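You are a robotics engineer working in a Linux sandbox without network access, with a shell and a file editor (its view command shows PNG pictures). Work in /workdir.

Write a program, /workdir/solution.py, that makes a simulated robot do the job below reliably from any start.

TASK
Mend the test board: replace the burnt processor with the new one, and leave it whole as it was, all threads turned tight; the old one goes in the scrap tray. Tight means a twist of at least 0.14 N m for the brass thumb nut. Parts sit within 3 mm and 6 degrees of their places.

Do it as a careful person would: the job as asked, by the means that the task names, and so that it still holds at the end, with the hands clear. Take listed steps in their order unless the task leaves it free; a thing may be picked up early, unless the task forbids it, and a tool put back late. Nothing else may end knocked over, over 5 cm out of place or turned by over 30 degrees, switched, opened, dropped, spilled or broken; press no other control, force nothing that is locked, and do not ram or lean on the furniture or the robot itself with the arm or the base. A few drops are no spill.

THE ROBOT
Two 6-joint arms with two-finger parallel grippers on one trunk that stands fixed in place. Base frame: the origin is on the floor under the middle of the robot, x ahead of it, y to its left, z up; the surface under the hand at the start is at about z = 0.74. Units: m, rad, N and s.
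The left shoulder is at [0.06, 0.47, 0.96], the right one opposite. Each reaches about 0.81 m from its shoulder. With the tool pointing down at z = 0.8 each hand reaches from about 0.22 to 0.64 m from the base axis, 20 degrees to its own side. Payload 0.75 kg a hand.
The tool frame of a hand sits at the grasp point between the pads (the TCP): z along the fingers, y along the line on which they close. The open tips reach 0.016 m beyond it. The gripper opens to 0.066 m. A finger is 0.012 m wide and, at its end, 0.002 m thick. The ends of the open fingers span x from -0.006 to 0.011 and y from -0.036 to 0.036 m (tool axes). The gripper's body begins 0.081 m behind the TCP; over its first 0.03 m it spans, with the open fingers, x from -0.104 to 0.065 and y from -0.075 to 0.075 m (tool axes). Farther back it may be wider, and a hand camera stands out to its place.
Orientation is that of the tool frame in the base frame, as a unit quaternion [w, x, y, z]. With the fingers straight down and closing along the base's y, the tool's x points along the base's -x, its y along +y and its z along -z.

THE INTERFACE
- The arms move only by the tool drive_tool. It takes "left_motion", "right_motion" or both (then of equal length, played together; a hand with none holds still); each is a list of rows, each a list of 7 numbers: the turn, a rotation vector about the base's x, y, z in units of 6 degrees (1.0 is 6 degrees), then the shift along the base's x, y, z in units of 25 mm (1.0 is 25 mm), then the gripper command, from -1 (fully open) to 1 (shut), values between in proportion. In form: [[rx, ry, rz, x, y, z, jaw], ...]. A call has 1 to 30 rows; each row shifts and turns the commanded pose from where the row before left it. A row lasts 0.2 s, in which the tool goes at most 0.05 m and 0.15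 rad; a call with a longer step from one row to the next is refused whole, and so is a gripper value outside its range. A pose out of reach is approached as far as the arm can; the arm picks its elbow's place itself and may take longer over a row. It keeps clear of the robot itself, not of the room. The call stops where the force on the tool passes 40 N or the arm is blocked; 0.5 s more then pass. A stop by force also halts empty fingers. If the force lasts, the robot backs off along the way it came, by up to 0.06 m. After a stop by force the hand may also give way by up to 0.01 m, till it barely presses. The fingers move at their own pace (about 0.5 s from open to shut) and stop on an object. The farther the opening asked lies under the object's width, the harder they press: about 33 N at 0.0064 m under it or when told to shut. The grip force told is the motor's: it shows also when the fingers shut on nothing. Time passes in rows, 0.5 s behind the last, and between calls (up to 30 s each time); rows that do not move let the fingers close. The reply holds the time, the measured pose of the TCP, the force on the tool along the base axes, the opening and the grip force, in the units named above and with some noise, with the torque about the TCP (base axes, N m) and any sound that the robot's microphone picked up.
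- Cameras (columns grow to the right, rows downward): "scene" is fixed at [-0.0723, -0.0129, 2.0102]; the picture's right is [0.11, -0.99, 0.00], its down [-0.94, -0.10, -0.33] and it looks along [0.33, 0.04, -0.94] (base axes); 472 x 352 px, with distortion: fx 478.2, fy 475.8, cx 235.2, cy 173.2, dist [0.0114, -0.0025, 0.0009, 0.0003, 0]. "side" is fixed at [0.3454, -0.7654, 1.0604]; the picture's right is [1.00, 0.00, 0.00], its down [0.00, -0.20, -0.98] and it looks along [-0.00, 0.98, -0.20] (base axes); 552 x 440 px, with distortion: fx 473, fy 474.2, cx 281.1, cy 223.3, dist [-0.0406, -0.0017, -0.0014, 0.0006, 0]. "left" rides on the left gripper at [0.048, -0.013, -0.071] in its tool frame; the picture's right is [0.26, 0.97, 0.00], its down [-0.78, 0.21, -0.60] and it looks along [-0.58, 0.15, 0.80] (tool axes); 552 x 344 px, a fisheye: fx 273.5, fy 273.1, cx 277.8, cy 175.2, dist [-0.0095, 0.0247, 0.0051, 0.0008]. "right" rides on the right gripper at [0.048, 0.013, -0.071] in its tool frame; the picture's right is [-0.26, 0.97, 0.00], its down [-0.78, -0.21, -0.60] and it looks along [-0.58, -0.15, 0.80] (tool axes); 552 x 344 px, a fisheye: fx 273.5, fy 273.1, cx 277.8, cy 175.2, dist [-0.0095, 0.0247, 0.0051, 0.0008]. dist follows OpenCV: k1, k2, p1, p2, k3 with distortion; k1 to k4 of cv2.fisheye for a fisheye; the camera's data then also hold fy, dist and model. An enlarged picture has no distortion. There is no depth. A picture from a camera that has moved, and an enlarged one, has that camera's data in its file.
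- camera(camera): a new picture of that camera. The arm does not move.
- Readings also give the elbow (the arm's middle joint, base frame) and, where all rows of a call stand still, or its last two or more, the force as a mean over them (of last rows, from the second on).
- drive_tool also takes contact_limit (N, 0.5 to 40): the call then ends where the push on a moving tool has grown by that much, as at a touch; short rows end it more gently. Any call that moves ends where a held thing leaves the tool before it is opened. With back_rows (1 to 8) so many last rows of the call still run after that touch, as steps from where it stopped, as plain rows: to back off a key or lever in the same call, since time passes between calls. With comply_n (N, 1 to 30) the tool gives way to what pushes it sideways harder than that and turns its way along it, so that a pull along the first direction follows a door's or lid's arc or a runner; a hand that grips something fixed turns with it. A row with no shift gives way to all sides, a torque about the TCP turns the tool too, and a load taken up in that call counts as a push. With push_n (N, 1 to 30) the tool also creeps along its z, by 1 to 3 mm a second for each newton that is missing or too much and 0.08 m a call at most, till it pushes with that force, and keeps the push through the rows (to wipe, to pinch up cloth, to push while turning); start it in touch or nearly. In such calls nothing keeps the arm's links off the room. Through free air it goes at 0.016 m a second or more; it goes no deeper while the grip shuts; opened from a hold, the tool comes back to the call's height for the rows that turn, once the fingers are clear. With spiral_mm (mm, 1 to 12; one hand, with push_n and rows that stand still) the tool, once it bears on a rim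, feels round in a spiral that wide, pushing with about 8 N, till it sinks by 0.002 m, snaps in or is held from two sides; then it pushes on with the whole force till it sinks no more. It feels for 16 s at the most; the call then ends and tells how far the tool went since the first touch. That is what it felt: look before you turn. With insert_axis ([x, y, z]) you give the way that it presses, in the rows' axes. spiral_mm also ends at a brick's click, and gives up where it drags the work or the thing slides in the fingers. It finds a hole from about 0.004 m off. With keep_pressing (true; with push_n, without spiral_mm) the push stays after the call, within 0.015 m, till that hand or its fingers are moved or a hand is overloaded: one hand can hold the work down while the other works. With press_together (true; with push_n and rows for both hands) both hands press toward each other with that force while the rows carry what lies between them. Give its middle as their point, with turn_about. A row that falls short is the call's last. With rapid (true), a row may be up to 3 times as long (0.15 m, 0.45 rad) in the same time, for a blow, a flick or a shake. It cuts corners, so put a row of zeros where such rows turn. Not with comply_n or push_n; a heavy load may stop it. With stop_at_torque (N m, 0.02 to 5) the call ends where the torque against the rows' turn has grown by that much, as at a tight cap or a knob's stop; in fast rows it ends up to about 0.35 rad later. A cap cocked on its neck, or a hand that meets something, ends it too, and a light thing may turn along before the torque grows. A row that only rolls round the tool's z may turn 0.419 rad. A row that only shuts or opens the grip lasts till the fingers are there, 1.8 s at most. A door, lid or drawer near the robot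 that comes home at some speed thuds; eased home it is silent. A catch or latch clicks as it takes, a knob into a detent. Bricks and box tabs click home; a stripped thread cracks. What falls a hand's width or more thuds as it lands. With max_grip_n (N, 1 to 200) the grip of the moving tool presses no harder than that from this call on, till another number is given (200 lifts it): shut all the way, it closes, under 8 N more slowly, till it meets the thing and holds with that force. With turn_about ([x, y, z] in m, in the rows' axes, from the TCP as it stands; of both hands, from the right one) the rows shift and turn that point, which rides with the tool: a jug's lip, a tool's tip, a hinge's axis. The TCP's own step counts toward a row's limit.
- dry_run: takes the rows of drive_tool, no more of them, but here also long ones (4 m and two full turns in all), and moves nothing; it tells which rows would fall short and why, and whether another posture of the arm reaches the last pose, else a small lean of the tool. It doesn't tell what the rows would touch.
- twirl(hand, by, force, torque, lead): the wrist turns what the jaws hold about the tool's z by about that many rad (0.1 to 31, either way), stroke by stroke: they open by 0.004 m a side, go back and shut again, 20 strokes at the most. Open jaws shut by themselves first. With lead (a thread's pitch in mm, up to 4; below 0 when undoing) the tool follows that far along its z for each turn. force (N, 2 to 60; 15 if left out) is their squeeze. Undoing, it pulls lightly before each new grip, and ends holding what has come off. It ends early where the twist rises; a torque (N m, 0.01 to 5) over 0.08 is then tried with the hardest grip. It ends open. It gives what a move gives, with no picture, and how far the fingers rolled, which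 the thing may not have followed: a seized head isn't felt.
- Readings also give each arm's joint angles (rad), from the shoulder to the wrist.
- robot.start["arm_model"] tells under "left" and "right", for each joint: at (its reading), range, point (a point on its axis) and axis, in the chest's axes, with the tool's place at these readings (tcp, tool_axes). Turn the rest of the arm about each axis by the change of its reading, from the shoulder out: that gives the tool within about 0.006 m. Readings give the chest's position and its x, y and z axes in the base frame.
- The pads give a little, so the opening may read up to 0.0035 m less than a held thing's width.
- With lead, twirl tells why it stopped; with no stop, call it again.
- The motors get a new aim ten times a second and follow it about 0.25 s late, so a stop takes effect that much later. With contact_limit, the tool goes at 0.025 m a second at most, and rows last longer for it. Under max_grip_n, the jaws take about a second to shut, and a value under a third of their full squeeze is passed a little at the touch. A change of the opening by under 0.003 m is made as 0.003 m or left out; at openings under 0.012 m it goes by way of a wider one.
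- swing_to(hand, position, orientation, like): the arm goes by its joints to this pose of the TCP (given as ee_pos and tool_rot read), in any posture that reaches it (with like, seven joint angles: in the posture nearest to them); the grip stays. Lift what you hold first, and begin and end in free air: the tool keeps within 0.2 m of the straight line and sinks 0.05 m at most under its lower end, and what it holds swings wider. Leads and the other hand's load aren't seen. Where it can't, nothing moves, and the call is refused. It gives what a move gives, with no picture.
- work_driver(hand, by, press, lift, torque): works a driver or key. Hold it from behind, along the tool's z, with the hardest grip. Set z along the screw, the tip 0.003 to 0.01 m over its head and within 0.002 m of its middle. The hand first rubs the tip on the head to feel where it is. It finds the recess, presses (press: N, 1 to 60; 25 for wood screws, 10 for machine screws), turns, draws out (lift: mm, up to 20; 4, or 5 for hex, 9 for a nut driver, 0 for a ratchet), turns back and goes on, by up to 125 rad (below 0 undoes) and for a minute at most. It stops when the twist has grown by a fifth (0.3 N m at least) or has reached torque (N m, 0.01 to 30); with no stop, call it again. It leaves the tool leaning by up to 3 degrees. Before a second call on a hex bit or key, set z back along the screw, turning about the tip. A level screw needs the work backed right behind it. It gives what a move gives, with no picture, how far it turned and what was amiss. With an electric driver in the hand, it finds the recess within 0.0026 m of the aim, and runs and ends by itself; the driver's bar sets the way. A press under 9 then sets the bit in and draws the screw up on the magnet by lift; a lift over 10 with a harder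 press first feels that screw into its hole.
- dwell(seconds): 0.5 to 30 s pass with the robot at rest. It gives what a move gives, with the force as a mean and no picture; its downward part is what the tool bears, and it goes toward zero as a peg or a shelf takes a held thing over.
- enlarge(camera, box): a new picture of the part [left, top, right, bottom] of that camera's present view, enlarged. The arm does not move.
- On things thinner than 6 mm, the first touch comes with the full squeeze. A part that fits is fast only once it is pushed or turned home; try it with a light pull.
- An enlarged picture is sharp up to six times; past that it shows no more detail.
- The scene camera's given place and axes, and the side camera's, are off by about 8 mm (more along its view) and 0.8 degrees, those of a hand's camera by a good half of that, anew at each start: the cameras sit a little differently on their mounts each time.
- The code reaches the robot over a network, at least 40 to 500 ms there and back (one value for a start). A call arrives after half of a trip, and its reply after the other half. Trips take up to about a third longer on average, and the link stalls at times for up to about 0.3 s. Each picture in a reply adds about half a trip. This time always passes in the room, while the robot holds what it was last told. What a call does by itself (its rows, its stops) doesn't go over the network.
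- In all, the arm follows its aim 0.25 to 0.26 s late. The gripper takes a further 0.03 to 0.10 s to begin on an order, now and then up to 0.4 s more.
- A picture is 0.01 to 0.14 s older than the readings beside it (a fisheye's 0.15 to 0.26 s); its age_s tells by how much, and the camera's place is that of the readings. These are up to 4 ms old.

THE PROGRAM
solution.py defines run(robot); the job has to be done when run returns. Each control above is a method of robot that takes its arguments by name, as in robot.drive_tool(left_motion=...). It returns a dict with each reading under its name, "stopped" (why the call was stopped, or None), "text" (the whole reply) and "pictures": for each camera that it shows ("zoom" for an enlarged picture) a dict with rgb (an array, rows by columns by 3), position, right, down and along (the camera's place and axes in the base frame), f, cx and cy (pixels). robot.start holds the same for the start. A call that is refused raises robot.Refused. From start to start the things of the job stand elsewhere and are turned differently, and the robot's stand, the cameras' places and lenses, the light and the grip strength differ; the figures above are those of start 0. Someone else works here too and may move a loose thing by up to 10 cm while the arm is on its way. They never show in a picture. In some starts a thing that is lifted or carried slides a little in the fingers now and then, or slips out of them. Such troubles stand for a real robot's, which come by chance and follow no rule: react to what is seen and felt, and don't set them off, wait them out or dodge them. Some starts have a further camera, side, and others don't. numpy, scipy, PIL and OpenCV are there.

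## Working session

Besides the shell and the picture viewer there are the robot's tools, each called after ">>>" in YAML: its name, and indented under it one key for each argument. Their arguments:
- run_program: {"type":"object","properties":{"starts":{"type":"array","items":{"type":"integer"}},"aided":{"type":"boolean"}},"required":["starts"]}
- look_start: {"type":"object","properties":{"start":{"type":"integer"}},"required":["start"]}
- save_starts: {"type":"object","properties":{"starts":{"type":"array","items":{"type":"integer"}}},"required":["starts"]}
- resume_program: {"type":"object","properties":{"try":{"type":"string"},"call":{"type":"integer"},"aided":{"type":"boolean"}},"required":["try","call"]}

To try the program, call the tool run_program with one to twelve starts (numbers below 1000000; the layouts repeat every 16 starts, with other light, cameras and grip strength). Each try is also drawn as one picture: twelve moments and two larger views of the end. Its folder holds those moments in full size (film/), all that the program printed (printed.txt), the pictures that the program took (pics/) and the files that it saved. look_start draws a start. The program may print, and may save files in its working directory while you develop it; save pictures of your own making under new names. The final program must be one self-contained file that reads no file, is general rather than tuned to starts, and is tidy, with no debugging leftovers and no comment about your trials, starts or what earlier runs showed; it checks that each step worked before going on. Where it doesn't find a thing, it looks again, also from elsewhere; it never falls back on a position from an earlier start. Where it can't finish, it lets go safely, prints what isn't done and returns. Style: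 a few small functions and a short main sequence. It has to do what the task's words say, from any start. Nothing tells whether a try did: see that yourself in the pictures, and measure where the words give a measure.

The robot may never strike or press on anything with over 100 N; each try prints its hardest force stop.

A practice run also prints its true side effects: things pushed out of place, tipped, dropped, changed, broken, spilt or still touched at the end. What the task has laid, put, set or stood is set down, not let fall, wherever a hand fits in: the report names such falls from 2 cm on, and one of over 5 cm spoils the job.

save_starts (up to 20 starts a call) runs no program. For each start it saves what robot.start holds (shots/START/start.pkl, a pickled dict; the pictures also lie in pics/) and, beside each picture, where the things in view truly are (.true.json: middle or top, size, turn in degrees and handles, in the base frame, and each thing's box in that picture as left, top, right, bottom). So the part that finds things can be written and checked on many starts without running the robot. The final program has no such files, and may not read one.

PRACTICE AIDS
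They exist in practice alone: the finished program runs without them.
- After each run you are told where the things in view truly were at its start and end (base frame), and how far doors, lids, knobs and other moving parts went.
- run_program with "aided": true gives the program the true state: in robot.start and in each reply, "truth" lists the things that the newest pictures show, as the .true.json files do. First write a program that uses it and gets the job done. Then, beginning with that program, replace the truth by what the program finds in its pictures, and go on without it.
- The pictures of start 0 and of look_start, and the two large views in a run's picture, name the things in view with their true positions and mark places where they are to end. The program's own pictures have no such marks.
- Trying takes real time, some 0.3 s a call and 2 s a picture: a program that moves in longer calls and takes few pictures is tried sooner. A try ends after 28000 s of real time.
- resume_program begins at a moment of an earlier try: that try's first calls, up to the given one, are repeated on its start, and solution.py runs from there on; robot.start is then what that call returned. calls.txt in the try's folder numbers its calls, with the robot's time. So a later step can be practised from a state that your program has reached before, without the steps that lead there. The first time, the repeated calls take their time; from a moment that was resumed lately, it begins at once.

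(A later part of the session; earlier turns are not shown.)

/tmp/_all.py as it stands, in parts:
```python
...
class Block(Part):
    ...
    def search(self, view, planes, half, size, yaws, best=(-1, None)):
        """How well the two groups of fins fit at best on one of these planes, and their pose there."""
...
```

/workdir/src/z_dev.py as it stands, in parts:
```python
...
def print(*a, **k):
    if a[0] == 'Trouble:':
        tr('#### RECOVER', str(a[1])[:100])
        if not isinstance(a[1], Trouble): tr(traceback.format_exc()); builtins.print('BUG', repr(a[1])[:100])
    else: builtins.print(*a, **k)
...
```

```bash
cd /workdir && cat src/f_job.py; head -20 runs/055_start135/calls.txt | cut -c1-200; ls runs/055_start135/pics | head; cat tools/pics.py
```

```text
# ---------------------------------------------------------------- the job

TILES = [upright(x, y, TABLE) for y in (-0.2, 0, 0.2, -0.4) for x in (-0.13, 0.03)]
MAT = grid(upright(-0.04, 0, TABLE), 0.36, 1.5 * MM)
ATTEMPTS = 10


class Job:
    def __init__(self, robot):
        self.robot = robot
        self.bench = Bench(robot)
        self.hands = [Hand(robot, side, self.bench) for side in ("left", "right")]
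        self.nuts = [Nut(name, stud.copy()) for name, stud in zip(("left nut", "right nut"), STUDS)]
        self.block = Block("finned block", SEAT)
        self.bar = Bar("clamp bar", SEAT @ SLOT)
        self.burnt = Chip("burnt processor", SOCKET, burnt=True)
        self.fresh = Chip("new processor", TILES[0], burnt=False)
        self.tray = Tray("scrap tray", TILES[1])
        self.block_place = self.spare = None
        self.bench.parts = [*self.nuts, self.block, self.burnt, self.fresh, self.tray]

    def take_stock(self):
        for hand in self.hands:
            hand.swing(hand.lead(hand.solve(hand.resting_place())))
        self.bench.map_board()
        self.find(self.fresh)
        self.find(self.tray)
        offset = self.use(self.nearest_hand(STUDS[0])).error[6:9].copy()
        self.bench.base = nudged(self.bench.base, offset)
        for hand in self.hands:
            hand.error[6:9] -= offset * hand.ready
        self.block_place = self.set_aside(self.block, [self.nearest_hand(SEAT)], (-0.14, 0.04))

    def clear_view(self, but=None):
        for hand in self.hands:
            if hand is not but and apart(hand.pose(), hand.resting_place()) > 0.03:
                hand.rise()
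                hand.travel(hand.resting_place())

    def nearest_hand(self, pose):
        """In a near tie it is the hand of that side of the board, which leans clear of the block."""
        return min(self.hands, key=lambda hand: hand.distance(pose[:3, 3]) - 0.1 * hand.sign * pose[1, 3])

    def other(self, hand):
        return self.hands[hand is self.hands[0]]

    def use(self, hand):
        self.clear_view(but=hand)
        if not hand.ready:
            hand.calibrate()
        return hand

    def views(self, part):
        """Pictures of the part's last place, then of the whole bench: from the fixed camera, then from the hands."""
        tiles = [part.ground(), at_height(part.ground(), TABLE), *TILES]
        self.clear_view()
        for tile in tiles:
            yield tile, self.bench.zoom(carry(tile, cuboid(0.28, 0.28, 0, 0)))
        for tile in tiles[1:]:
            hand = self.use(self.nearest_hand(tile))
            hand.hover(downward(*tile[:2, 3], 0, np.pi) @ frame((-0.04, 0, 0)), 0.95)
            yield tile, hand.snap(hand.box_round(carry(tile, cylinder(0.16, 0, 0))))

    def find(self, part, again=True):
        """A part that has left its last place is looked at once more, in the middle of a picture."""
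        others = [nut.pose for nut in self.nuts if isinstance(part, Nut) and nut is not part]
        for count, (tile, view) in enumerate(self.views(part)):
            seen = [pose for pose in part.sight(view, grid(tile, 0.14, 0.5 * MM))
                    if self.bench.bears(pose) and all(apart(pose, other) > 0.018 for other in others)]
            pose = min(seen, key=lambda pose: apart(pose, part.pose), default=None)
            if seen and (count or apart(pose, part.pose) < 6 * MM):
                part.pose = pose
                return self.find(part, False) if count and again else None
        raise Trouble(f"the {part.name} is nowhere to be seen")

    def survey(self):
        """How much bare mat there is round each place."""
        self.clear_view()
        room = free_room(self.bench.zoom(MAT[::480, ::480].reshape(-1, 3)), MAT)
        return np.where(MAT[..., 0] < 0.1, room, 0)

    def best_place(self, room, outline, hands, near):
        """The place where all points of an outline lie on bare mat, within reach of these hands, and its worth."""
        margin = np.min([np.roll(room, -np.rint(point / (1.5 * MM)).astype(int), (0, 1)) for point in outline], 0)
        beyond = np.max([abs(hand.distance(MAT) - 0.425) for hand in hands], 0) - 0.145
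        worth = np.minimum(margin, 0.03) - 0.04 * norm(MAT[..., :2] - near, axis=-1) - 0.5 * np.maximum(beyond, 0)
        worth[(margin < 0.008) | (beyond > 0.05) | (MAT[..., 0] > 0.02)] = -np.inf
        worth[carry(inv(self.bench.base), MAT)[..., 0] < PLATFORM_FRONT + 0.085] = -np.inf
        return upright(*MAT.reshape(-1, 3)[worth.argmax()]), worth.max()

    def set_aside(self, part, hands, near):
        """Choose where a part goes to wait, or when something goes wrong; nuts leave room for the block."""
        room = self.survey()
        if isinstance(part, Nut):
            room = np.minimum(room, norm((MAT - self.block_place[:3, 3]) * (1, 0.6, 0), axis=-1) - 0.045)
        self.spare, worth = self.best_place(room, part.outline, hands, near)
        if worth == -np.inf:
            raise Trouble(f"there is no room for the {part.name}")
        return self.spare

    def turning_place(self, nut, hand):
        """A hand, this one if it may be, and a place on the mat where it can lean both ways over a nut."""
        room = self.survey()
        mat = cv2.convexHull(MAT[room > 0][:, :2].astype(np.float32))
        spots = sorted(MAT[::14, ::14][room[::14, ::14] > 0.025], key=lambda spot: norm(spot - nut.pose[:3, 3]))
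        for hand, spot, yaw in product((hand, self.other(hand)), spots, np.arange(0, 360, 15) * DEG):
            place = upright(*spot, yaw)
            ends = carry(place, [[0.15, 0, 0], [-0.11, 0, 0]])[:, :2].tolist()
            if all(cv2.pointPolygonTest(mat, end, False) > 0 for end in ends) and all(
                    hand.at_ease(nut.tipped(place, tipping) @ nut.grip(53 * DEG), nut.opening)
                    for tipping in np.radians([90, 6, 70, 45, 25])):
                return hand, place
        raise Trouble(f"there is no room to turn the {nut.name} over")

    def hand_over(self, part, taker):
        """Have the other hand lay a part on the mat where this one reaches it."""
        giver = self.other(taker)
        place = self.set_aside(part, self.hands, part.pose[:2, 3])
        self.use(giver).pick(part, place)
        giver.park(part.laid(place))
        self.find(part)

    def fetch(self, part, hand, target):
        self.find(part)
        own, others = (arm.lean_for(part.pose @ part.grips[0]) for arm in (hand, self.other(hand)))
        if own > others + 2 * DEG or sum(part.misses.values()) % 4 == 3 and others < 15 * DEG:
            self.hand_over(part, hand)
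        self.spare = part.ground()
        if on_board(part.pose) or isinstance(part, Chip):
            self.set_aside(part, [hand], part.pose[:2, 3])
        self.use(hand).pick(part, target)

    def take_off_nut(self, nut, stud):
        self.find(nut)
        hand = self.nearest_hand(nut.pose)
        place = self.set_aside(nut, [hand], (-0.04, 2.25 * stud[1, 3]))
        if apart(nut.pose, stud) < 5 * MM:
            self.use(hand).reach_for(nut, stud, -STROKE)
            hand.unscrew(nut)
        elif on_board(nut.pose):
            self.use(hand).pick(nut, place)
        if hand.part:
            hand.park(nut.laid(place))

    def take_off_block(self):
        self.find(self.block)
        if on_board(self.block.pose):
            hand = self.nearest_hand(SEAT)
            place = self.set_aside(self.block, [hand], self.block_place[:2, 3])
            self.use(hand).pick(self.block, place)
            hand.park(place)

    def scrap_chip(self):
        self.find(self.tray)
        self.find(self.burnt)
        if apart(self.burnt.pose, self.tray.pose) < 0.035:
            return
        hand = self.nearest_hand(self.burnt.pose)
        if hand.distance(self.tray.pose[:3, 3]) > 0.68:
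            hand = self.nearest_hand(self.tray.pose)

        def place():
            middle = upright(*self.tray.pose[:2, 3], TRAY_FLOOR, wrapped(yaw_of(self.tray.pose), np.pi / 2))
            return nudged(middle, -0.012 * hand.outward(middle))

        self.fetch(self.burnt, hand, place())
        hand.carry_to(place())
        self.tray.pose = hand.examine(self.tray, self.tray.pose, (6, 6, 3), (1, 1, 3))
        hand.park(place(), TRAY_FLOOR)
        self.find(self.tray)
        self.find(self.burnt)
        if apart(self.burnt.pose, self.tray.pose) > 0.035:
            raise Trouble("the burnt processor is not in the tray")

    def fit_chip(self):
        hand = self.nearest_hand(SOCKET)
        self.fetch(self.fresh, hand, SOCKET)
        hand.carry_to(SOCKET)
        hand.line_up(SOCKET, SOCKET[2, 3] + 11 * MM)
        hand.set_down(SOCKET, SOCKET[2, 3])
        hand.locate()
        self.fresh.pose = hand.examine(self.fresh, SOCKET, (2, 2, 2), (4, 4, 3))
        check_place(self.fresh, SOCKET, 1.3 * MM, 2.2 * DEG)

    def fit_block(self):
        """Thread the bar on its studs first, then shift the block along it into its guides."""
        hand = self.nearest_hand(SEAT)
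        self.fetch(self.block, hand, SEAT)
        hand.lift()
        hand.check_hold()
        slid = self.bar.slide(hand.view_of(self.bar, self.block.pose @ SLOT, 0.02), self.block.pose @ SLOT)
        threading = SEAT @ upright(0, -slid, 0)
        hand.carry_to(threading)
        hand.line_up(threading, SEAT[2, 3] + 24 * MM)
        hand.lower(hand.resting(threading, SEAT[2, 3] + 11 * MM), 0, self.block)
        if abs(slid) > 1.5 * MM:
            hand.line_up(SEAT, SEAT[2, 3] + 11 * MM)
        hand.set_down(SEAT, SEAT[2, 3])
        hand.locate()
        self.block.pose = hand.examine(self.block, SEAT)
        self.bar.pose = hand.examine(self.bar, SEAT @ SLOT, (0.5, 3, 6), (2, 0.3, 0.5))
        check_place(self.block, SEAT, 2 * MM, 2.5 * DEG)
        check_place(self.bar, SEAT @ SLOT, 3 * MM, 3 * DEG)

    def stand_up(self, nut, hand):
        """Put a fallen nut back on its foot: taken leaning one way and set down leaning the other, it turns a quarter."""
        hand, place = self.turning_place(nut, hand)
        self.fetch(nut, hand, nut.laid(place))
        self.spare = place
        hand.park(nut.laid(place))
        for tipping in np.arange(nut.tipping(), 0.1, -np.pi / 2):
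            turned = nut.tipped(place, tipping - 84 * DEG)
            hand.pick(nut, turned, [nut.grip(tipping - 37 * DEG)])
            hand.park(turned)

    def fit_nut(self, nut, stud):
        """Run a nut down to just over the bar: tightened alone, it would tip the bar and the block."""
        hand = self.nearest_hand(stud)
        fallen = nut.tipping()
        self.find(nut)
        if fallen or nut.tipping():
            self.stand_up(nut, hand)
        if apart(nut.pose, stud) < 5 * MM:
            self.use(hand).reach_for(nut, stud, STROKE)
            hand.close_on(nut)
            hand.comes_off(nut)
        else:
            self.fetch(nut, hand, stud)
            if nut.tipping():
                raise Trouble(f"the {nut.name} has fallen over")
        if hand.part:
            hand.carry_to(stud)
            hand.start_thread(stud)
        hand.screw_down(nut, BAR_TOP + 0.5 * MM)
        self.check_nut(hand, nut, stud)

    def tighten_nut(self, nut, stud):
        hand = self.use(self.nearest_hand(stud))
        hand.reach_for(nut, stud, STROKE)
        hand.screw_down(nut)
        self.check_nut(hand, nut, stud)

    def check_nut(self, hand, nut, stud):
        hand.locate()
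        nut.pose = hand.examine(nut, stud, (0.5, 0.5, 4))
        check_place(nut, stud, 2.8 * MM, 5 * DEG)

    def recover(self):
        """Set down what is held, open the fingers and get clear."""
        for hand in self.hands:
            if hand.holds():
                hand.lift()
                here = hand.part.pose
                hand.convey(nudged(hand.pose(), np.r_[(self.spare - here)[:2, 3], 0]))
                hand.sink(raised(hand.pose(), TABLE - 0.015 - hand.lowest(hand.pose())))
                hand.part.pose = level(hand.pose() @ hand.hold)
            if hand.pose()[2, 3] < HOVER - 0.01:
                hand.let_go()
                hand.settle()

    def persist(self, step, fresh=True):
        """Try a step again and again, each time from a safe state; tells whether it worked."""
        for attempt in range(ATTEMPTS):
            try:
                if attempt or not fresh:
                    self.recover()
                step()
                return True
            except Exception as trouble:
                print("Trouble:", trouble)
        return False

    def steps(self):
        left, right = zip(self.nuts, STUDS)
        return [("find the parts", self.take_stock),
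                ("take off the left nut", lambda: self.take_off_nut(*left)),
                ("take off the right nut", lambda: self.take_off_nut(*right)),
                ("take off the finned block with its bar", self.take_off_block),
                ("put the burnt processor in the scrap tray", self.scrap_chip),
                ("fit the new processor", self.fit_chip),
                ("fit the finned block with its bar", self.fit_block),
                ("fit the left nut", lambda: self.fit_nut(*left)),
                ("fit the right nut", lambda: self.fit_nut(*right)),
                ("tighten the right nut", lambda: self.tighten_nut(*right)),
                ("tighten the left nut", lambda: self.tighten_nut(*left)),
                ("check that the right nut is still tight", lambda: self.tighten_nut(*right)),
                ("take the hands away", self.clear_view)]


def check_place(part, goal, shift, tilt):
    if norm(gap(goal, part.pose)[3:]) > shift or tilt_of(part.pose) > tilt:
        raise Trouble(f"the {part.name} does not sit in its place")


def run(robot):
    job = Job(robot)
    steps = job.steps()
    while steps and job.persist(steps[0][1]):
        steps.pop(0)
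    if steps:
        job.persist(job.clear_view, fresh=False)
        print("Not done:", "; ".join(name for name, _ in steps))

1 1.7 s swing_to
2 3.9 s swing_to
3 4.2 s camera
4 5.2 s swing_to
5 6.1 s swing_to
6 6.3 s camera
7 7.4 s swing_to
8 8.3 s swing_to
9 8.5 s camera
10 9.6 s swing_to
11 10.5 s swing_to
12 10.7 s camera
13 11.8 s swing_to
14 12.7 s swing_to
15 12.9 s camera
16 14.0 s swing_to
17 14.9 s swing_to
18 15.1 s camera
19 16.2 s swing_to
20 17.1 s swing_to
000_left.json
000_left.png
000_right.json
000_right.png
000_scene.json
000_scene.png
000_side.json
000_side.png
003_scene.json
003_scene.png
import sys
exec(open('/workdir/tools/devlib.py').read())
ims=[]; S=int(os.environ.get('S',330))
for a in sys.argv[1:]:
    if 'start' in a: r=Replay(a,0); continue
    k=min(r.files,key=lambda m:abs(m-int(a))); im=pic(r.files[k])['rgb']; im=cv2.resize(im,None,fx=S/max(im.shape),fy=S/max(im.shape),interpolation=cv2.INTER_AREA); cv2.putText(im,str(k),(3,14),0,.5,(0,255,0)); ims.append(im)
show(ims,int(os.environ.get('C',4)))
```

```bash
cd /workdir && cat runs/055_start135/pics/000_scene.json; echo; python3 - <<'E'
import json,glob,re
seen={}
for f in glob.glob('runs/*_start*/pics/000_scene.json')+glob.glob('shots/*/pics/000_scene.json')+glob.glob('shots/*/*scene.json'):
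    m=re.search(r'(?:_start|shots/)(\d+)',f); n=int(m.group(1))
    j=json.load(open(f)); import os
    side=os.path.exists(f.replace('scene','side'))
    seen[n]=(j,side)
for n in sorted(seen):
    j,side=seen[n]
    print(n,[round(v,2) for v in j['position']],[round(v,2) for v in j['along']],round(j['f']),'S' if side else '', end=' | ')
E
```

```text
{"position": [0.1967, 0.7567, 1.3855], "right": [-0.9246, -0.381, 0.0], "down": [-0.2263, 0.5493, -0.8044], "along": [0.3064, -0.7438, -0.5941], "f": 478.2, "cx": 235.2, "cy": 173.2, "fy": 475.8, "dist": [0.0114, -0.0025, 0.0009, 0.0003, 0], "model": "radial", "age_s": 0.074}
0 [-0.07, -0.01, 2.01] [0.33, 0.04, -0.94] 478 S | 1 [0.04, 0.14, 1.67] [0.32, 0.03, -0.95] 444 S | 2 [0.39, 0.2, 1.7] [-0.03, -0.11, -0.99] 374 S | 3 [-0.09, -0.06, 1.98] [0.33, 0.07, -0.94] 478 S | 4 [0.18, -0.03, 1.72] [0.17, 0.01, -0.99] 371 S | 5 [0.16, -0.02, 1.68] [0.21, 0.11, -0.97] 388 S | 6 [0.22, -0.09, 1.72] [0.17, -0.04, -0.98] 383 S | 7 [0.27, 0.28, 1.73] [0.17, -0.29, -0.94] 445 S | 8 [0.13, 0.14, 1.69] [0.25, -0.0, -0.97] 380 S | 9 [0.22, 0.26, 1.69] [0.16, -0.3, -0.94] 478 S | 10 [0.14, -0.05, 1.73] [0.25, 0.07, -0.96] 368 S | 11 [0.19, 0.03, 1.72] [0.18, -0.06, -0.98] 364 S | 12 [0.05, 0.13, 2.05] [0.28, -0.15, -0.95] 478 S | 13 [0.04, 0.32, 1.68] [0.3, -0.3, -0.91] 478 S | 14 [0.16, 0.13, 1.73] [0.22, -0.03, -0.98] 420 S | 15 [0.11, 0.24, 1.71] [0.28, -0.1, -0.95] 454 S | 16 [-0.05, 0.05, 2.02] [0.34, -0.05, -0.94] 478 S | 17 [0.06, 0.08, 1.66] [0.3, 0.04, -0.95] 424 S | 18 [0.13, 0.14, 1.69] [0.25, 0.03, -0.97] 413 S | 22 [0.25, -0.06, 1.72] [0.18, -0.12, -0.98] 438 S | 26 [0.21, 0.01, 1.74] [0.19, -0.04, -0.98] 358 S | 28 [0.21, -0.04, 1.72] [0.16, 0.01, -0.99] 382 S | 31 [0.15, 0.21, 1.7] [0.23, -0.1, -0.97] 455 S | 32 [-0.08, 0.21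, 2.0] [0.38, -0.17, -0.91] 478 S | 33 [0.19, 0.01, 1.69] [0.18, 0.1, -0.98] 399 S | 34 [0.3, 0.18, 1.71] [0.07, -0.0, -1.0] 415 S | 35 [-0.0, 0.15, 1.65] [0.38, -0.14, -0.92] 471 S | 36 [0.18, 0.16, 1.73] [0.2, -0.24, -0.95] 478 S | 38 [0.13, -0.19, 1.69] [0.26, 0.04, -0.96] 360 S | 43 [0.18, -0.17, 1.71] [0.24, 0.14, -0.96] 459 S | 48 [0.11, 0.08, 1.7] [0.29, -0.09, -0.95] 388 S | 49 [0.05, 0.1, 1.68] [0.3, 0.07, -0.95] 428 S | 50 [0.2, 0.18, 1.7] [0.16, 0.05, -0.99] 366 S | 53 [0.06, -0.07, 1.63] [0.34, 0.16, -0.93] 405 S | 54 [0.26, -0.03, 1.72] [0.17, -0.17, -0.97] 467 S | 56 [0.21, 0.14, 1.69] [0.2, -0.12, -0.97] 478 S | 58 [0.19, -0.19, 1.71] [0.23, 0.28, -0.93] 420 S | 61 [0.04, 0.36, 1.68] [0.25, -0.3, -0.92] 478 S | 64 [0.17, -0.05, 1.71] [0.16, 0.03, -0.99] 353 S | 65 [0.16, 0.19, 1.7] [0.22, -0.06, -0.97] 432 S | 66 [-0.01, 0.07, 2.01] [0.31, 0.07, -0.95] 478 S | 70 [0.04, -0.15, 1.66] [0.36, 0.05, -0.93] 374 S | 74 [0.22, -0.16, 1.72] [0.2, 0.26, -0.95] 420 S | 77 [0.07, 0.4, 1.67] [0.21, -0.33, -0.92] 478 S | 80 [0.1, -0.22, 2.04] [0.22, 0.16, -0.96] 478 S | 81 [0.15, 0.2, 1.7] [0.24, -0.09, -0.97] 447 S | 86 [0.22, -0.17, 1.71] [0.15, 0.0, -0.99] 361 S | 90 [0.04, -0.07, 1.69] [0.37, 0.09, -0.93] 395 S | 93 [0.11, 0.16, 1.69] [0.22, -0.03, -0.97] 447 S | 100 [0.15, -0.08, 1.71] [0.22, 0.05, -0.97] 362 S | 101 [-0.03, 0.13, 1.99] [0.31, -0.05, -0.95] 478 S | 102 [0.2, -0.06, 1.72] [0.23, -0.11, -0.97] 417 S | 103 [0.19, 0.2, 1.73] [0.23, -0.09, -0.97] 350 S | 104 [0.17, 0.28, 1.68] [0.22, -0.27, -0.94] 441 S | 105 [0.06, 0.1, 1.66] [0.32, -0.03, -0.95] 422 S | 106 [0.23, 0.04, 1.75] [0.14, 0.03, -0.99] 359 S | 107 [0.14, -0.01, 1.71] [0.22, -0.02, -0.98] 394 S | 108 [0.53, 0.1, 1.72] [-0.18, -0.17, -0.97] 376 S | 109 [-0.0, 0.25, 1.65] [0.38, -0.23, -0.9] 478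 S | 110 [0.02, 0.1, 1.68] [0.38, -0.04, -0.93] 434 S | 111 [0.1, 0.14, 1.69] [0.25, -0.03, -0.97] 412 S | 112 [0.04, 0.12, 1.67] [0.37, -0.16, -0.91] 421 S | 113 [-0.09, 0.19, 1.99] [0.36, -0.04, -0.93] 478 S | 114 [0.14, 0.18, 1.69] [0.25, -0.01, -0.97] 434 S | 115 [0.12, 0.16, 1.67] [0.26, -0.18, -0.95] 478 S | 116 [0.17, 0.28, 1.72] [0.19, -0.34, -0.92] 478 S | 117 [0.12, 0.12, 1.66] [0.25, -0.04, -0.97] 430 S | 118 [-0.03, -0.21, 2.01] [0.33, 0.05, -0.94] 478 S | 119 [0.27, 0.23, 1.74] [0.17, -0.19, -0.97] 432 S | 129 [0.18, 0.13, 1.71] [0.17, -0.04, -0.98] 426 S | 130 [0.37, 0.24, 1.71] [-0.03, -0.09, -1.0] 434 S | 131 [0.13, 0.03, 1.68] [0.18, 0.04, -0.98] 385 S | 134 [0.22, -0.29, 1.7] [0.2, 0.15, -0.97] 356 S | 135 [0.2, 0.76, 1.39] [0.31, -0.74, -0.59] 478 S | 136 [-0.02, 0.16, 1.99] [0.33, -0.05, -0.94] 478 S | 138 [0.17, 0.08, 1.73] [0.22, -0.02, -0.98] 399 S | 141 [0.09, 0.16, 1.69] [0.24, -0.02, -0.97] 447 S | 
```

View /workdir/runs/055_start135/pics/000_scene.png

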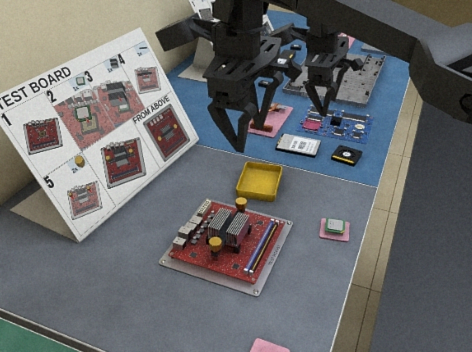

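>>> save_starts:
  starts: [200,201,202,203,204,205,206,207,208,209,210,211,212,213,214,215,216,217,218,219]

```text
shots/200: start.pkl, pics/000_scene.true.json, pics/000_right.true.json, pics/000_left.true.json, pics/000_side.true.json
shots/201: start.pkl, pics/000_scene.true.json, pics/000_right.true.json, pics/000_left.true.json, pics/000_side.true.json
shots/202: start.pkl, pics/000_scene.true.json, pics/000_right.true.json, pics/000_left.true.json, pics/000_side.true.json
shots/203: start.pkl, pics/000_scene.true.json, pics/000_right.true.json, pics/000_left.true.json, pics/000_side.true.json
shots/204: start.pkl, pics/000_scene.true.json, pics/000_right.true.json, pics/000_left.true.json, pics/000_side.true.json
shots/205: start.pkl, pics/000_scene.true.json, pics/000_right.true.json, pics/000_left.true.json, pics/000_side.true.json
shots/206: start.pkl, pics/000_scene.true.json, pics/000_right.true.json, pics/000_left.true.json, pics/000_side.true.json
shots/207: start.pkl, pics/000_scene.true.json, pics/000_right.true.json, pics/000_left.true.json, pics/000_side.true.json
shots/208: start.pkl, pics/000_scene.true.json, pics/000_right.true.json, pics/000_left.true.json, pics/000_side.true.json
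shots/209: start.pkl, pics/000_scene.true.json, pics/000_right.true.json, pics/000_left.true.json, pics/000_side.true.json
shots/210: start.pkl, pics/000_scene.true.json, pics/000_right.true.json, pics/000_left.true.json, pics/000_side.true.json
shots/211: start.pkl, pics/000_scene.true.json, pics/000_right.true.json, pics/000_left.true.json, pics/000_side.true.json
shots/212: start.pkl, pics/000_scene.true.json, pics/000_right.true.json, pics/000_left.true.json, pics/000_side.true.json
shots/213: start.pkl, pics/000_scene.true.json, pics/000_right.true.json, pics/000_left.true.json, pics/000_side.true.json
shots/214: start.pkl, pics/000_scene.true.json, pics/000_right.true.json, pics/000_left.true.json, pics/000_side.true.json
shots/215: start.pkl, pics/000_scene.true.json, pics/000_right.true.json, pics/000_left.true.json, pics/000_side.true.json
shots/216: start.pkl, pics/000_scene.true.json, pics/000_right.true.json, pics/000_left.true.json, pics/000_side.true.json
shots/217: start.pkl, pics/000_scene.true.json, pics/000_right.true.json, pics/000_left.true.json, pics/000_side.true.json
shots/218: start.pkl, pics/000_scene.true.json, pics/000_right.true.json, pics/000_left.true.json, pics/000_side.true.json
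shots/219: start.pkl, pics/000_scene.true.json, pics/000_right.true.json, pics/000_left.true.json, pics/000_side.true.json
```

>>> save_starts:
  starts: [220,221,222,223,224,225,226,227,228,229,230,231,232,233,234,235,236,237,238,239]

```text
shots/220: start.pkl, pics/000_scene.true.json, pics/000_right.true.json, pics/000_left.true.json, pics/000_side.true.json
shots/221: start.pkl, pics/000_scene.true.json, pics/000_right.true.json, pics/000_left.true.json, pics/000_side.true.json
shots/222: start.pkl, pics/000_scene.true.json, pics/000_right.true.json, pics/000_left.true.json, pics/000_side.true.json
shots/223: start.pkl, pics/000_scene.true.json, pics/000_right.true.json, pics/000_left.true.json, pics/000_side.true.json
shots/224: start.pkl, pics/000_scene.true.json, pics/000_right.true.json, pics/000_left.true.json, pics/000_side.true.json
shots/225: start.pkl, pics/000_scene.true.json, pics/000_right.true.json, pics/000_left.true.json, pics/000_side.true.json
shots/226: start.pkl, pics/000_scene.true.json, pics/000_right.true.json, pics/000_left.true.json, pics/000_side.true.json
shots/227: start.pkl, pics/000_scene.true.json, pics/000_right.true.json, pics/000_left.true.json, pics/000_side.true.json
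shots/228: start.pkl, pics/000_scene.true.json, pics/000_right.true.json, pics/000_left.true.json, pics/000_side.true.json
shots/229: start.pkl, pics/000_scene.true.json, pics/000_right.true.json, pics/000_left.true.json, pics/000_side.true.json
shots/230: start.pkl, pics/000_scene.true.json, pics/000_right.true.json, pics/000_left.true.json, pics/000_side.true.json
shots/231: start.pkl, pics/000_scene.true.json, pics/000_right.true.json, pics/000_left.true.json, pics/000_side.true.json
shots/232: start.pkl, pics/000_scene.true.json, pics/000_right.true.json, pics/000_left.true.json, pics/000_side.true.json
shots/233: start.pkl, pics/000_scene.true.json, pics/000_right.true.json, pics/000_left.true.json, pics/000_side.true.json
shots/234: start.pkl, pics/000_scene.true.json, pics/000_right.true.json, pics/000_left.true.json, pics/000_side.true.json
shots/235: start.pkl, pics/000_scene.true.json, pics/000_right.true.json, pics/000_left.true.json, pics/000_side.true.json
shots/236: start.pkl, pics/000_scene.true.json, pics/000_right.true.json, pics/000_left.true.json, pics/000_side.true.json
shots/237: start.pkl, pics/000_scene.true.json, pics/000_right.true.json, pics/000_left.true.json, pics/000_side.true.json
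shots/238: start.pkl, pics/000_scene.true.json, pics/000_right.true.json, pics/000_left.true.json, pics/000_side.true.json
shots/239: start.pkl, pics/000_scene.true.json, pics/000_right.true.json, pics/000_left.true.json, pics/000_side.true.json
```

>>> save_starts:
  starts: [240,241,242,243,244,245,246,247,248,249,250,251,252,253,254,255,256,257,258,259]

```text
shots/240: start.pkl, pics/000_scene.true.json, pics/000_right.true.json, pics/000_left.true.json, pics/000_side.true.json
shots/241: start.pkl, pics/000_scene.true.json, pics/000_right.true.json, pics/000_left.true.json, pics/000_side.true.json
shots/242: start.pkl, pics/000_scene.true.json, pics/000_right.true.json, pics/000_left.true.json, pics/000_side.true.json
shots/243: start.pkl, pics/000_scene.true.json, pics/000_right.true.json, pics/000_left.true.json, pics/000_side.true.json
shots/244: start.pkl, pics/000_scene.true.json, pics/000_right.true.json, pics/000_left.true.json, pics/000_side.true.json
shots/245: start.pkl, pics/000_scene.true.json, pics/000_right.true.json, pics/000_left.true.json, pics/000_side.true.json
shots/246: start.pkl, pics/000_scene.true.json, pics/000_right.true.json, pics/000_left.true.json, pics/000_side.true.json
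shots/247: start.pkl, pics/000_scene.true.json, pics/000_right.true.json, pics/000_left.true.json, pics/000_side.true.json
shots/248: start.pkl, pics/000_scene.true.json, pics/000_right.true.json, pics/000_left.true.json, pics/000_side.true.json
shots/249: start.pkl, pics/000_scene.true.json, pics/000_right.true.json, pics/000_left.true.json, pics/000_side.true.json
shots/250: start.pkl, pics/000_scene.true.json, pics/000_right.true.json, pics/000_left.true.json, pics/000_side.true.json
shots/251: start.pkl, pics/000_scene.true.json, pics/000_right.true.json, pics/000_left.true.json, pics/000_side.true.json
shots/252: start.pkl, pics/000_scene.true.json, pics/000_right.true.json, pics/000_left.true.json, pics/000_side.true.json
shots/253: start.pkl, pics/000_scene.true.json, pics/000_right.true.json, pics/000_left.true.json, pics/000_side.true.json
shots/254: start.pkl, pics/000_scene.true.json, pics/000_right.true.json, pics/000_left.true.json, pics/000_side.true.json
shots/255: start.pkl, pics/000_scene.true.json, pics/000_right.true.json, pics/000_left.true.json, pics/000_side.true.json
shots/256: start.pkl, pics/000_scene.true.json, pics/000_right.true.json, pics/000_left.true.json, pics/000_side.true.json
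shots/257: start.pkl, pics/000_scene.true.json, pics/000_right.true.json, pics/000_left.true.json, pics/000_side.true.json
shots/258: start.pkl, pics/000_scene.true.json, pics/000_right.true.json, pics/000_left.true.json, pics/000_side.true.json
shots/259: start.pkl, pics/000_scene.true.json, pics/000_right.true.json, pics/000_left.true.json, pics/000_side.true.json
```

>>> save_starts:
  starts: [260,261,262,263,264,265,266,267,268,269,270,271,272,273,274,275,276,277,278,279]

```text
shots/260: start.pkl, pics/000_scene.true.json, pics/000_right.true.json, pics/000_left.true.json, pics/000_side.true.json
shots/261: start.pkl, pics/000_scene.true.json, pics/000_right.true.json, pics/000_left.true.json, pics/000_side.true.json
shots/262: start.pkl, pics/000_scene.true.json, pics/000_right.true.json, pics/000_left.true.json, pics/000_side.true.json
shots/263: start.pkl, pics/000_scene.true.json, pics/000_right.true.json, pics/000_left.true.json, pics/000_side.true.json
shots/264: start.pkl, pics/000_scene.true.json, pics/000_right.true.json, pics/000_left.true.json, pics/000_side.true.json
shots/265: start.pkl, pics/000_scene.true.json, pics/000_right.true.json, pics/000_left.true.json, pics/000_side.true.json
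shots/266: start.pkl, pics/000_scene.true.json, pics/000_right.true.json, pics/000_left.true.json, pics/000_side.true.json
shots/267: start.pkl, pics/000_scene.true.json, pics/000_right.true.json, pics/000_left.true.json, pics/000_side.true.json
shots/268: start.pkl, pics/000_scene.true.json, pics/000_right.true.json, pics/000_left.true.json, pics/000_side.true.json
shots/269: start.pkl, pics/000_scene.true.json, pics/000_right.true.json, pics/000_left.true.json, pics/000_side.true.json
shots/270: start.pkl, pics/000_scene.true.json, pics/000_right.true.json, pics/000_left.true.json, pics/000_side.true.json
shots/271: start.pkl, pics/000_scene.true.json, pics/000_right.true.json, pics/000_left.true.json, pics/000_side.true.json
shots/272: start.pkl, pics/000_scene.true.json, pics/000_right.true.json, pics/000_left.true.json, pics/000_side.true.json
shots/273: start.pkl, pics/000_scene.true.json, pics/000_right.true.json, pics/000_left.true.json, pics/000_side.true.json
shots/274: start.pkl, pics/000_scene.true.json, pics/000_right.true.json, pics/000_left.true.json, pics/000_side.true.json
shots/275: start.pkl, pics/000_scene.true.json, pics/000_right.true.json, pics/000_left.true.json, pics/000_side.true.json
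shots/276: start.pkl, pics/000_scene.true.json, pics/000_right.true.json, pics/000_left.true.json, pics/000_side.true.json
shots/277: start.pkl, pics/000_scene.true.json, pics/000_right.true.json, pics/000_left.true.json, pics/000_side.true.json
shots/278: start.pkl, pics/000_scene.true.json, pics/000_right.true.json, pics/000_left.true.json, pics/000_side.true.json
shots/279: start.pkl, pics/000_scene.true.json, pics/000_right.true.json, pics/000_left.true.json, pics/000_side.true.json
```

>>> save_starts:
  starts: [280,281,282,283,284,285,286,287,288,289,290,291,292,293,294,295,296,297,298,299]

```text
shots/280: start.pkl, pics/000_scene.true.json, pics/000_right.true.json, pics/000_left.true.json, pics/000_side.true.json
shots/281: start.pkl, pics/000_scene.true.json, pics/000_right.true.json, pics/000_left.true.json, pics/000_side.true.json
shots/282: start.pkl, pics/000_scene.true.json, pics/000_right.true.json, pics/000_left.true.json, pics/000_side.true.json
shots/283: start.pkl, pics/000_scene.true.json, pics/000_right.true.json, pics/000_left.true.json, pics/000_side.true.json
shots/284: start.pkl, pics/000_scene.true.json, pics/000_right.true.json, pics/000_left.true.json, pics/000_side.true.json
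shots/285: start.pkl, pics/000_scene.true.json, pics/000_right.true.json, pics/000_left.true.json, pics/000_side.true.json
shots/286: start.pkl, pics/000_scene.true.json, pics/000_right.true.json, pics/000_left.true.json, pics/000_side.true.json
shots/287: start.pkl, pics/000_scene.true.json, pics/000_right.true.json, pics/000_left.true.json, pics/000_side.true.json
shots/288: start.pkl, pics/000_scene.true.json, pics/000_right.true.json, pics/000_left.true.json, pics/000_side.true.json
shots/289: start.pkl, pics/000_scene.true.json, pics/000_right.true.json, pics/000_left.true.json, pics/000_side.true.json
shots/290: start.pkl, pics/000_scene.true.json, pics/000_right.true.json, pics/000_left.true.json, pics/000_side.true.json
shots/291: start.pkl, pics/000_scene.true.json, pics/000_right.true.json, pics/000_left.true.json, pics/000_side.true.json
shots/292: start.pkl, pics/000_scene.true.json, pics/000_right.true.json, pics/000_left.true.json, pics/000_side.true.json
shots/293: start.pkl, pics/000_scene.true.json, pics/000_right.true.json, pics/000_left.true.json, pics/000_side.true.json
shots/294: start.pkl, pics/000_scene.true.json, pics/000_right.true.json, pics/000_left.true.json, pics/000_side.true.json
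shots/295: start.pkl, pics/000_scene.true.json, pics/000_right.true.json, pics/000_left.true.json, pics/000_side.true.json
shots/296: start.pkl, pics/000_scene.true.json, pics/000_right.true.json, pics/000_left.true.json, pics/000_side.true.json
shots/297: start.pkl, pics/000_scene.true.json, pics/000_right.true.json, pics/000_left.true.json, pics/000_side.true.json
shots/298: start.pkl, pics/000_scene.true.json, pics/000_right.true.json, pics/000_left.true.json, pics/000_side.true.json
shots/299: start.pkl, pics/000_scene.true.json, pics/000_right.true.json, pics/000_left.true.json, pics/000_side.true.json
```

>>> save_starts:
  starts: [300,301,302,303,304,305,306,307,308,309,310,311,312,313,314,315,316,317,318,319]

```text
shots/300: start.pkl, pics/000_scene.true.json, pics/000_right.true.json, pics/000_left.true.json, pics/000_side.true.json
shots/301: start.pkl, pics/000_scene.true.json, pics/000_right.true.json, pics/000_left.true.json, pics/000_side.true.json
shots/302: start.pkl, pics/000_scene.true.json, pics/000_right.true.json, pics/000_left.true.json, pics/000_side.true.json
shots/303: start.pkl, pics/000_scene.true.json, pics/000_right.true.json, pics/000_left.true.json, pics/000_side.true.json
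shots/304: start.pkl, pics/000_scene.true.json, pics/000_right.true.json, pics/000_left.true.json, pics/000_side.true.json
shots/305: start.pkl, pics/000_scene.true.json, pics/000_right.true.json, pics/000_left.true.json, pics/000_side.true.json
shots/306: start.pkl, pics/000_scene.true.json, pics/000_right.true.json, pics/000_left.true.json, pics/000_side.true.json
shots/307: start.pkl, pics/000_scene.true.json, pics/000_right.true.json, pics/000_left.true.json, pics/000_side.true.json
shots/308: start.pkl, pics/000_scene.true.json, pics/000_right.true.json, pics/000_left.true.json, pics/000_side.true.json
shots/309: start.pkl, pics/000_scene.true.json, pics/000_right.true.json, pics/000_left.true.json, pics/000_side.true.json
shots/310: start.pkl, pics/000_scene.true.json, pics/000_right.true.json, pics/000_left.true.json, pics/000_side.true.json
shots/311: start.pkl, pics/000_scene.true.json, pics/000_right.true.json, pics/000_left.true.json, pics/000_side.true.json
shots/312: start.pkl, pics/000_scene.true.json, pics/000_right.true.json, pics/000_left.true.json, pics/000_side.true.json
shots/313: start.pkl, pics/000_scene.true.json, pics/000_right.true.json, pics/000_left.true.json, pics/000_side.true.json
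shots/314: start.pkl, pics/000_scene.true.json, pics/000_right.true.json, pics/000_left.true.json, pics/000_side.true.json
shots/315: start.pkl, pics/000_scene.true.json, pics/000_right.true.json, pics/000_left.true.json, pics/000_side.true.json
shots/316: start.pkl, pics/000_scene.true.json, pics/000_right.true.json, pics/000_left.true.json, pics/000_side.true.json
shots/317: start.pkl, pics/000_scene.true.json, pics/000_right.true.json, pics/000_left.true.json, pics/000_side.true.json
shots/318: start.pkl, pics/000_scene.true.json, pics/000_right.true.json, pics/000_left.true.json, pics/000_side.true.json
shots/319: start.pkl, pics/000_scene.true.json, pics/000_right.true.json, pics/000_left.true.json, pics/000_side.true.json
```

>>> save_starts:
  starts: [320,321,322,323,324,325,326,327,328,329,330,331,332,333,334,335,336,337,338,339]

```text
shots/320: start.pkl, pics/000_scene.true.json, pics/000_right.true.json, pics/000_left.true.json, pics/000_side.true.json
shots/321: start.pkl, pics/000_scene.true.json, pics/000_right.true.json, pics/000_left.true.json, pics/000_side.true.json
shots/322: start.pkl, pics/000_scene.true.json, pics/000_right.true.json, pics/000_left.true.json, pics/000_side.true.json
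shots/323: start.pkl, pics/000_scene.true.json, pics/000_right.true.json, pics/000_left.true.json, pics/000_side.true.json
shots/324: start.pkl, pics/000_scene.true.json, pics/000_right.true.json, pics/000_left.true.json, pics/000_side.true.json
shots/325: start.pkl, pics/000_scene.true.json, pics/000_right.true.json, pics/000_left.true.json, pics/000_side.true.json
shots/326: start.pkl, pics/000_scene.true.json, pics/000_right.true.json, pics/000_left.true.json, pics/000_side.true.json
shots/327: start.pkl, pics/000_scene.true.json, pics/000_right.true.json, pics/000_left.true.json, pics/000_side.true.json
shots/328: start.pkl, pics/000_scene.true.json, pics/000_right.true.json, pics/000_left.true.json, pics/000_side.true.json
shots/329: start.pkl, pics/000_scene.true.json, pics/000_right.true.json, pics/000_left.true.json, pics/000_side.true.json
shots/330: start.pkl, pics/000_scene.true.json, pics/000_right.true.json, pics/000_left.true.json, pics/000_side.true.json
shots/331: start.pkl, pics/000_scene.true.json, pics/000_right.true.json, pics/000_left.true.json, pics/000_side.true.json
shots/332: start.pkl, pics/000_scene.true.json, pics/000_right.true.json, pics/000_left.true.json, pics/000_side.true.json
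shots/333: start.pkl, pics/000_scene.true.json, pics/000_right.true.json, pics/000_left.true.json, pics/000_side.true.json
shots/334: start.pkl, pics/000_scene.true.json, pics/000_right.true.json, pics/000_left.true.json, pics/000_side.true.json
shots/335: start.pkl, pics/000_scene.true.json, pics/000_right.true.json, pics/000_left.true.json, pics/000_side.true.json
shots/336: start.pkl, pics/000_scene.true.json, pics/000_right.true.json, pics/000_left.true.json, pics/000_side.true.json
shots/337: start.pkl, pics/000_scene.true.json, pics/000_right.true.json, pics/000_left.true.json, pics/000_side.true.json
shots/338: start.pkl, pics/000_scene.true.json, pics/000_right.true.json, pics/000_left.true.json, pics/000_side.true.json
shots/339: start.pkl, pics/000_scene.true.json, pics/000_right.true.json, pics/000_left.true.json, pics/000_side.true.json
```

>>> save_starts:
  starts: [340,341,342,343,344,345,346,347,348,349,350,351,352,353,354,355,356,357,358,359]

```text
shots/340: start.pkl, pics/000_scene.true.json, pics/000_right.true.json, pics/000_left.true.json, pics/000_side.true.json
shots/341: start.pkl, pics/000_scene.true.json, pics/000_right.true.json, pics/000_left.true.json, pics/000_side.true.json
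shots/342: start.pkl, pics/000_scene.true.json, pics/000_right.true.json, pics/000_left.true.json, pics/000_side.true.json
shots/343: start.pkl, pics/000_scene.true.json, pics/000_right.true.json, pics/000_left.true.json, pics/000_side.true.json
shots/344: start.pkl, pics/000_scene.true.json, pics/000_right.true.json, pics/000_left.true.json, pics/000_side.true.json
shots/345: start.pkl, pics/000_scene.true.json, pics/000_right.true.json, pics/000_left.true.json, pics/000_side.true.json
shots/346: start.pkl, pics/000_scene.true.json, pics/000_right.true.json, pics/000_left.true.json, pics/000_side.true.json
shots/347: start.pkl, pics/000_scene.true.json, pics/000_right.true.json, pics/000_left.true.json, pics/000_side.true.json
shots/348: start.pkl, pics/000_scene.true.json, pics/000_right.true.json, pics/000_left.true.json, pics/000_side.true.json
shots/349: start.pkl, pics/000_scene.true.json, pics/000_right.true.json, pics/000_left.true.json, pics/000_side.true.json
shots/350: start.pkl, pics/000_scene.true.json, pics/000_right.true.json, pics/000_left.true.json, pics/000_side.true.json
shots/351: start.pkl, pics/000_scene.true.json, pics/000_right.true.json, pics/000_left.true.json, pics/000_side.true.json
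shots/352: start.pkl, pics/000_scene.true.json, pics/000_right.true.json, pics/000_left.true.json, pics/000_side.true.json
shots/353: start.pkl, pics/000_scene.true.json, pics/000_right.true.json, pics/000_left.true.json, pics/000_side.true.json
shots/354: start.pkl, pics/000_scene.true.json, pics/000_right.true.json, pics/000_left.true.json, pics/000_side.true.json
shots/355: start.pkl, pics/000_scene.true.json, pics/000_right.true.json, pics/000_left.true.json, pics/000_side.true.json
shots/356: start.pkl, pics/000_scene.true.json, pics/000_right.true.json, pics/000_left.true.json, pics/000_side.true.json
shots/357: start.pkl, pics/000_scene.true.json, pics/000_right.true.json, pics/000_left.true.json, pics/000_side.true.json
shots/358: start.pkl, pics/000_scene.true.json, pics/000_right.true.json, pics/000_left.true.json, pics/000_side.true.json
shots/359: start.pkl, pics/000_scene.true.json, pics/000_right.true.json, pics/000_left.true.json, pics/000_side.true.json
```

```bash
cd /workdir && cat tools/devlib.py | head -70; python3 - <<'E'
import json,glob,re,os
import numpy as np
P=[]
for n in range(200,360):
    j=json.load(open(f'shots/{n}/pics/000_scene.json'))
    P.append([n,*j['position'],*j['along'],j['f']])
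P=np.array(P)
for r in P:
    if r[6]>-0.89 or r[1]>0.45 or r[3]<1.6: print(int(r[0]),int(r[0])%16,np.round(r[1:],2))
print(np.round(np.percentile(P[:,1:],[0,2,50,98,100],axis=0),2))
E
cat shots/200/pics/000_scene.true.json | cut -c1-1200
```

```text
import glob,pickle,json,os
_src=''.join(open(f).read() for f in sorted(glob.glob('/workdir/src/[a-y]_*.py')))
exec(compile(_src,'/tmp/_all.py','exec')); open('/tmp/_all.py','w').write(_src)
np.set_printoptions(precision=2,suppress=True,linewidth=200)
def show(ims,cols=3,out='/tmp/m.png',scale=1):
    ims=[np.clip(i,0,255).astype(np.uint8) for i in ims]; ims=[np.dstack([i]*3) if i.ndim==2 else i for i in ims]
    if scale!=1: ims=[cv2.resize(i,None,fx=scale,fy=scale,interpolation=cv2.INTER_AREA) for i in ims]
    h=max(i.shape[0] for i in ims); w=max(i.shape[1] for i in ims); rows=-(-len(ims)//cols)
    W=np.zeros((h*rows,w*min(cols,len(ims)),3),np.uint8)
    for k,i in enumerate(ims): W[k//cols*h:k//cols*h+i.shape[0],k%cols*w:k%cols*w+i.shape[1]]=i
    cv2.imwrite(out,W[...,::-1])
from PIL import Image
def pic(path):
    j=json.load(open(path.replace('.png','.json'))); j['rgb']=np.array(Image.open(path).convert('RGB')); return j
def state(path):
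    d=pickle.load(open(path,'rb')); bench=Bench.__new__(Bench); bench.__dict__.update(d['bench']); arms={}
    for s in ('left','right'):
        a=Arm.__new__(Arm); a.__dict__.update(d[s]); a.bench=bench; arms[s]=a
    return bench,arms,d
def pnp(view,known,start):
    view.pose=start
    for reach in (40,8,3):
        pairs=match_print(view,known,reach)
        if pairs is None: return None
        P=view.pose
        f=least_squares(lambda x: softened((view.project(pairs[0],nudged(P,x[3:],x[:3]))-pairs[1]).ravel(),.5),np.zeros(6),x_scale=.01)
        view.pose=nudged(P,f.x[3:],f.x[:3])
    return view.pose,len(pairs[0]),np.sqrt((f.fun**2).mean())
def mkview(d):
    v=View.__new__(View); v.__dict__.update(d); v.rgb=v.rgb.astype(np.float32); return v
def data(pat,tag):
    out=[]
    for f in sorted(glob.glob(f'/workdir/runs/{pat}/data.pkl')):
        d=pickle.load(open(f,'rb'))
        for e in d['D']:
            if e['tag']==tag: e['view']=mkview(e['view']); e['run']=f.split('/')[-2]; e['start_truth']=d['truth']; out.append(e)
    return out
class _Rob: pass
def load_job(path):
    class U(pickle.Unpickler):
        def persistent_load(s, i): return None
    d = U(open(path, 'rb')).load(); made = {}
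    def build(o):
        if isinstance(o, list): return [build(v) for v in o]
        if isinstance(o, dict) and '__c' in o:
            if id(o) not in made:
                c = globals()[o['__c']]; made[id(o)] = x = c.__new__(c); x.__dict__.update({k: build(v) for k, v in o.items() if k != '__c'})
            return made[id(o)]
        return o
    job = build(d["job"]); job.bench.parts = [*job.nuts, job.block, job.burnt, job.fresh, job.tray]
    for p in job.bench.parts: p.misses = Counter()
    return job
def scene_view(job, path):
    v = View(pic(path)); v.pose = job.bench.shift @ v.pose; return v
class Done(BaseException): pass
class Replay:
    """Returns a run's logged replies in order."""
    class Refused(Exception): pass
    def __init__(s, run, n, until=1e9):
        s.log = pickle.load(open(f'/workdir/runs/{run}/log.pkl', 'rb')); s.until = until
        files = [f for f in sorted(glob.glob(f'/workdir/runs/{run}/pics/*.png'), key=lambda f: int(f.split('/')[-1].split('_')[0])) if '/000_' not in f]
        shots = [e[0] for e in s.log if e[1] in ('camera', 'enlarge')]
        s.files = dict(zip(shots, files[-len(shots):])); s.by = {e[0]: e for e in s.log}; s.n = n
    def __getattr__(s, name):
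        def call(**kw):
            s.n += 1
            if s.n > s.until or s.n not in s.by: raise Done()
            n, was, _, r = s.by[s.n]; assert was == name, (n, was, name)
            if n in s.files: r = dict(r, pictures={'zoom' if name == 'enlarge' else kw['camera']: pic(s.files[n])})
            return r
204 12 [ 5.400e-01 -1.600e-01  1.700e+00 -2.000e-01  1.600e-01 -9.700e-01
  3.645e+02]
205 13 [ 0.000e+00  3.000e-01  1.640e+00  3.600e-01 -2.900e-01 -8.900e-01
  4.782e+02]
211 3 [ 4.000e-02  2.500e-01  1.640e+00  3.700e-01 -3.000e-01 -8.800e-01
  4.782e+02]
215 7 [ 7.600e-01  8.400e-01  1.760e+00 -2.500e-01 -6.200e-01 -7.400e-01
  4.782e+02]
231 7 [-2.000e-02 -2.300e-01  1.580e+00  4.800e-01  3.800e-01 -7.900e-01
  4.782e+02]
273 1 [-1.000e-02  5.500e-01  2.000e+00  2.800e-01 -3.700e-01 -8.800e-01
  4.782e+02]
286 14 [ 6.10e-01 -6.00e-02  1.70e+00 -2.70e-01  2.20e-01 -9.40e-01  4.52e+02]
289 1 [ 7.000e-02  3.800e-01  1.690e+00  3.200e-01 -3.300e-01 -8.900e-01
  4.782e+02]
299 11 [ 5.800e-01  7.000e-02  1.680e+00 -2.300e-01 -1.700e-01 -9.600e-01
  4.418e+02]
302 14 [ 4.800e-01  2.100e-01  1.730e+00 -1.100e-01 -1.400e-01 -9.800e-01
  3.686e+02]
314 10 [ 6.000e-01  5.000e-02  1.710e+00 -3.000e-01  1.000e-02 -9.500e-01
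  4.061e+02]
317 13 [ 1.000e-02  3.500e-01  1.650e+00  3.500e-01 -3.200e-01 -8.800e-01
  4.782e+02]
332 12 [ 6.200e-01  1.200e-01  2.060e+00 -2.100e-01 -1.400e-01 -9.700e-01
  4.782e+02]
334 14 [ 5.600e-01 -9.000e-02  2.070e+00 -1.600e-01  1.600e-01 -9.700e-01
  4.782e+02]
[[-1.0000e-01 -2.4000e-01  1.5800e+00 -3.0000e-01 -6.2000e-01 -1.0000e+00
   3.3780e+02]
 [-8.0000e-02 -1.8000e-01  1.6400e+00 -2.3000e-01 -3.4000e-01 -9.9000e-01
   3.4888e+02]
 [ 1.4000e-01  1.1000e-01  1.7000e+00  2.5000e-01 -4.0000e-02 -9.6000e-01
   4.4060e+02]
 [ 6.0000e-01  3.6000e-01  2.0600e+00  3.9000e-01  2.4000e-01 -8.8000e-01
   4.7820e+02]
 [ 7.6000e-01  8.4000e-01  2.0800e+00  4.8000e-01  3.8000e-01 -7.4000e-01
   4.7820e+02]]
{"time_s": 0.0, "things": [{"name": "new processor", "centre": [0.294, 0.01, 0.755], "size": [0.038, 0.038, 0.004], "yaw": -100.0, "tilt": 0, "foot_top_z": [0.753, 0.757], "box": [262, 176, 285, 199]}, {"name": "finned aluminium block", "centre": [0.412, 0.162, 0.78], "size": [0.058, 0.058, 0.034], "yaw": -90.0, "tilt": 0, "foot_top_z": [0.763, 0.797], "box": [167, 191, 207, 231]}, {"name": "black clamp bar", "centre": [0.412, 0.162, 0.773], "size": [0.136, 0.013, 0.009], "yaw": -90.0, "tilt": 0, "foot_top_z": [0.769, 0.778], "box": [171, 190, 205, 234]}, {"name": "brass thumb nut", "centre": [0.412, 0.222, 0.788], "size": [0.022, 0.022, 0.021], "yaw": -90.0, "tilt": 0, "foot_top_z": [0.778, 0.799], "box": [164, 229, 175, 240]}, {"name": "brass thumb nut", "centre": [0.412, 0.102, 0.788], "size": [0.022, 0.022, 0.021], "yaw": -90.0, "tilt": 0, "foot_top_z": [0.778, 0.799], "box": [199, 182, 210, 194]}, {"name": "rig scrap", "top": [0.437, -0.038, 0.744], "size": [0.104, 0.079], "yaw": -90.0}, {"name": "pink chip rest", "centre": [0.294, 0.01, 0.746], "size": [0.056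, 0.056, 0.013], "yaw": -100.0, "tilt": 0, "foot_top_z": [0.74, 0.753], "box": [256, 172, 290, 206]}, {"name": "scrap t
```

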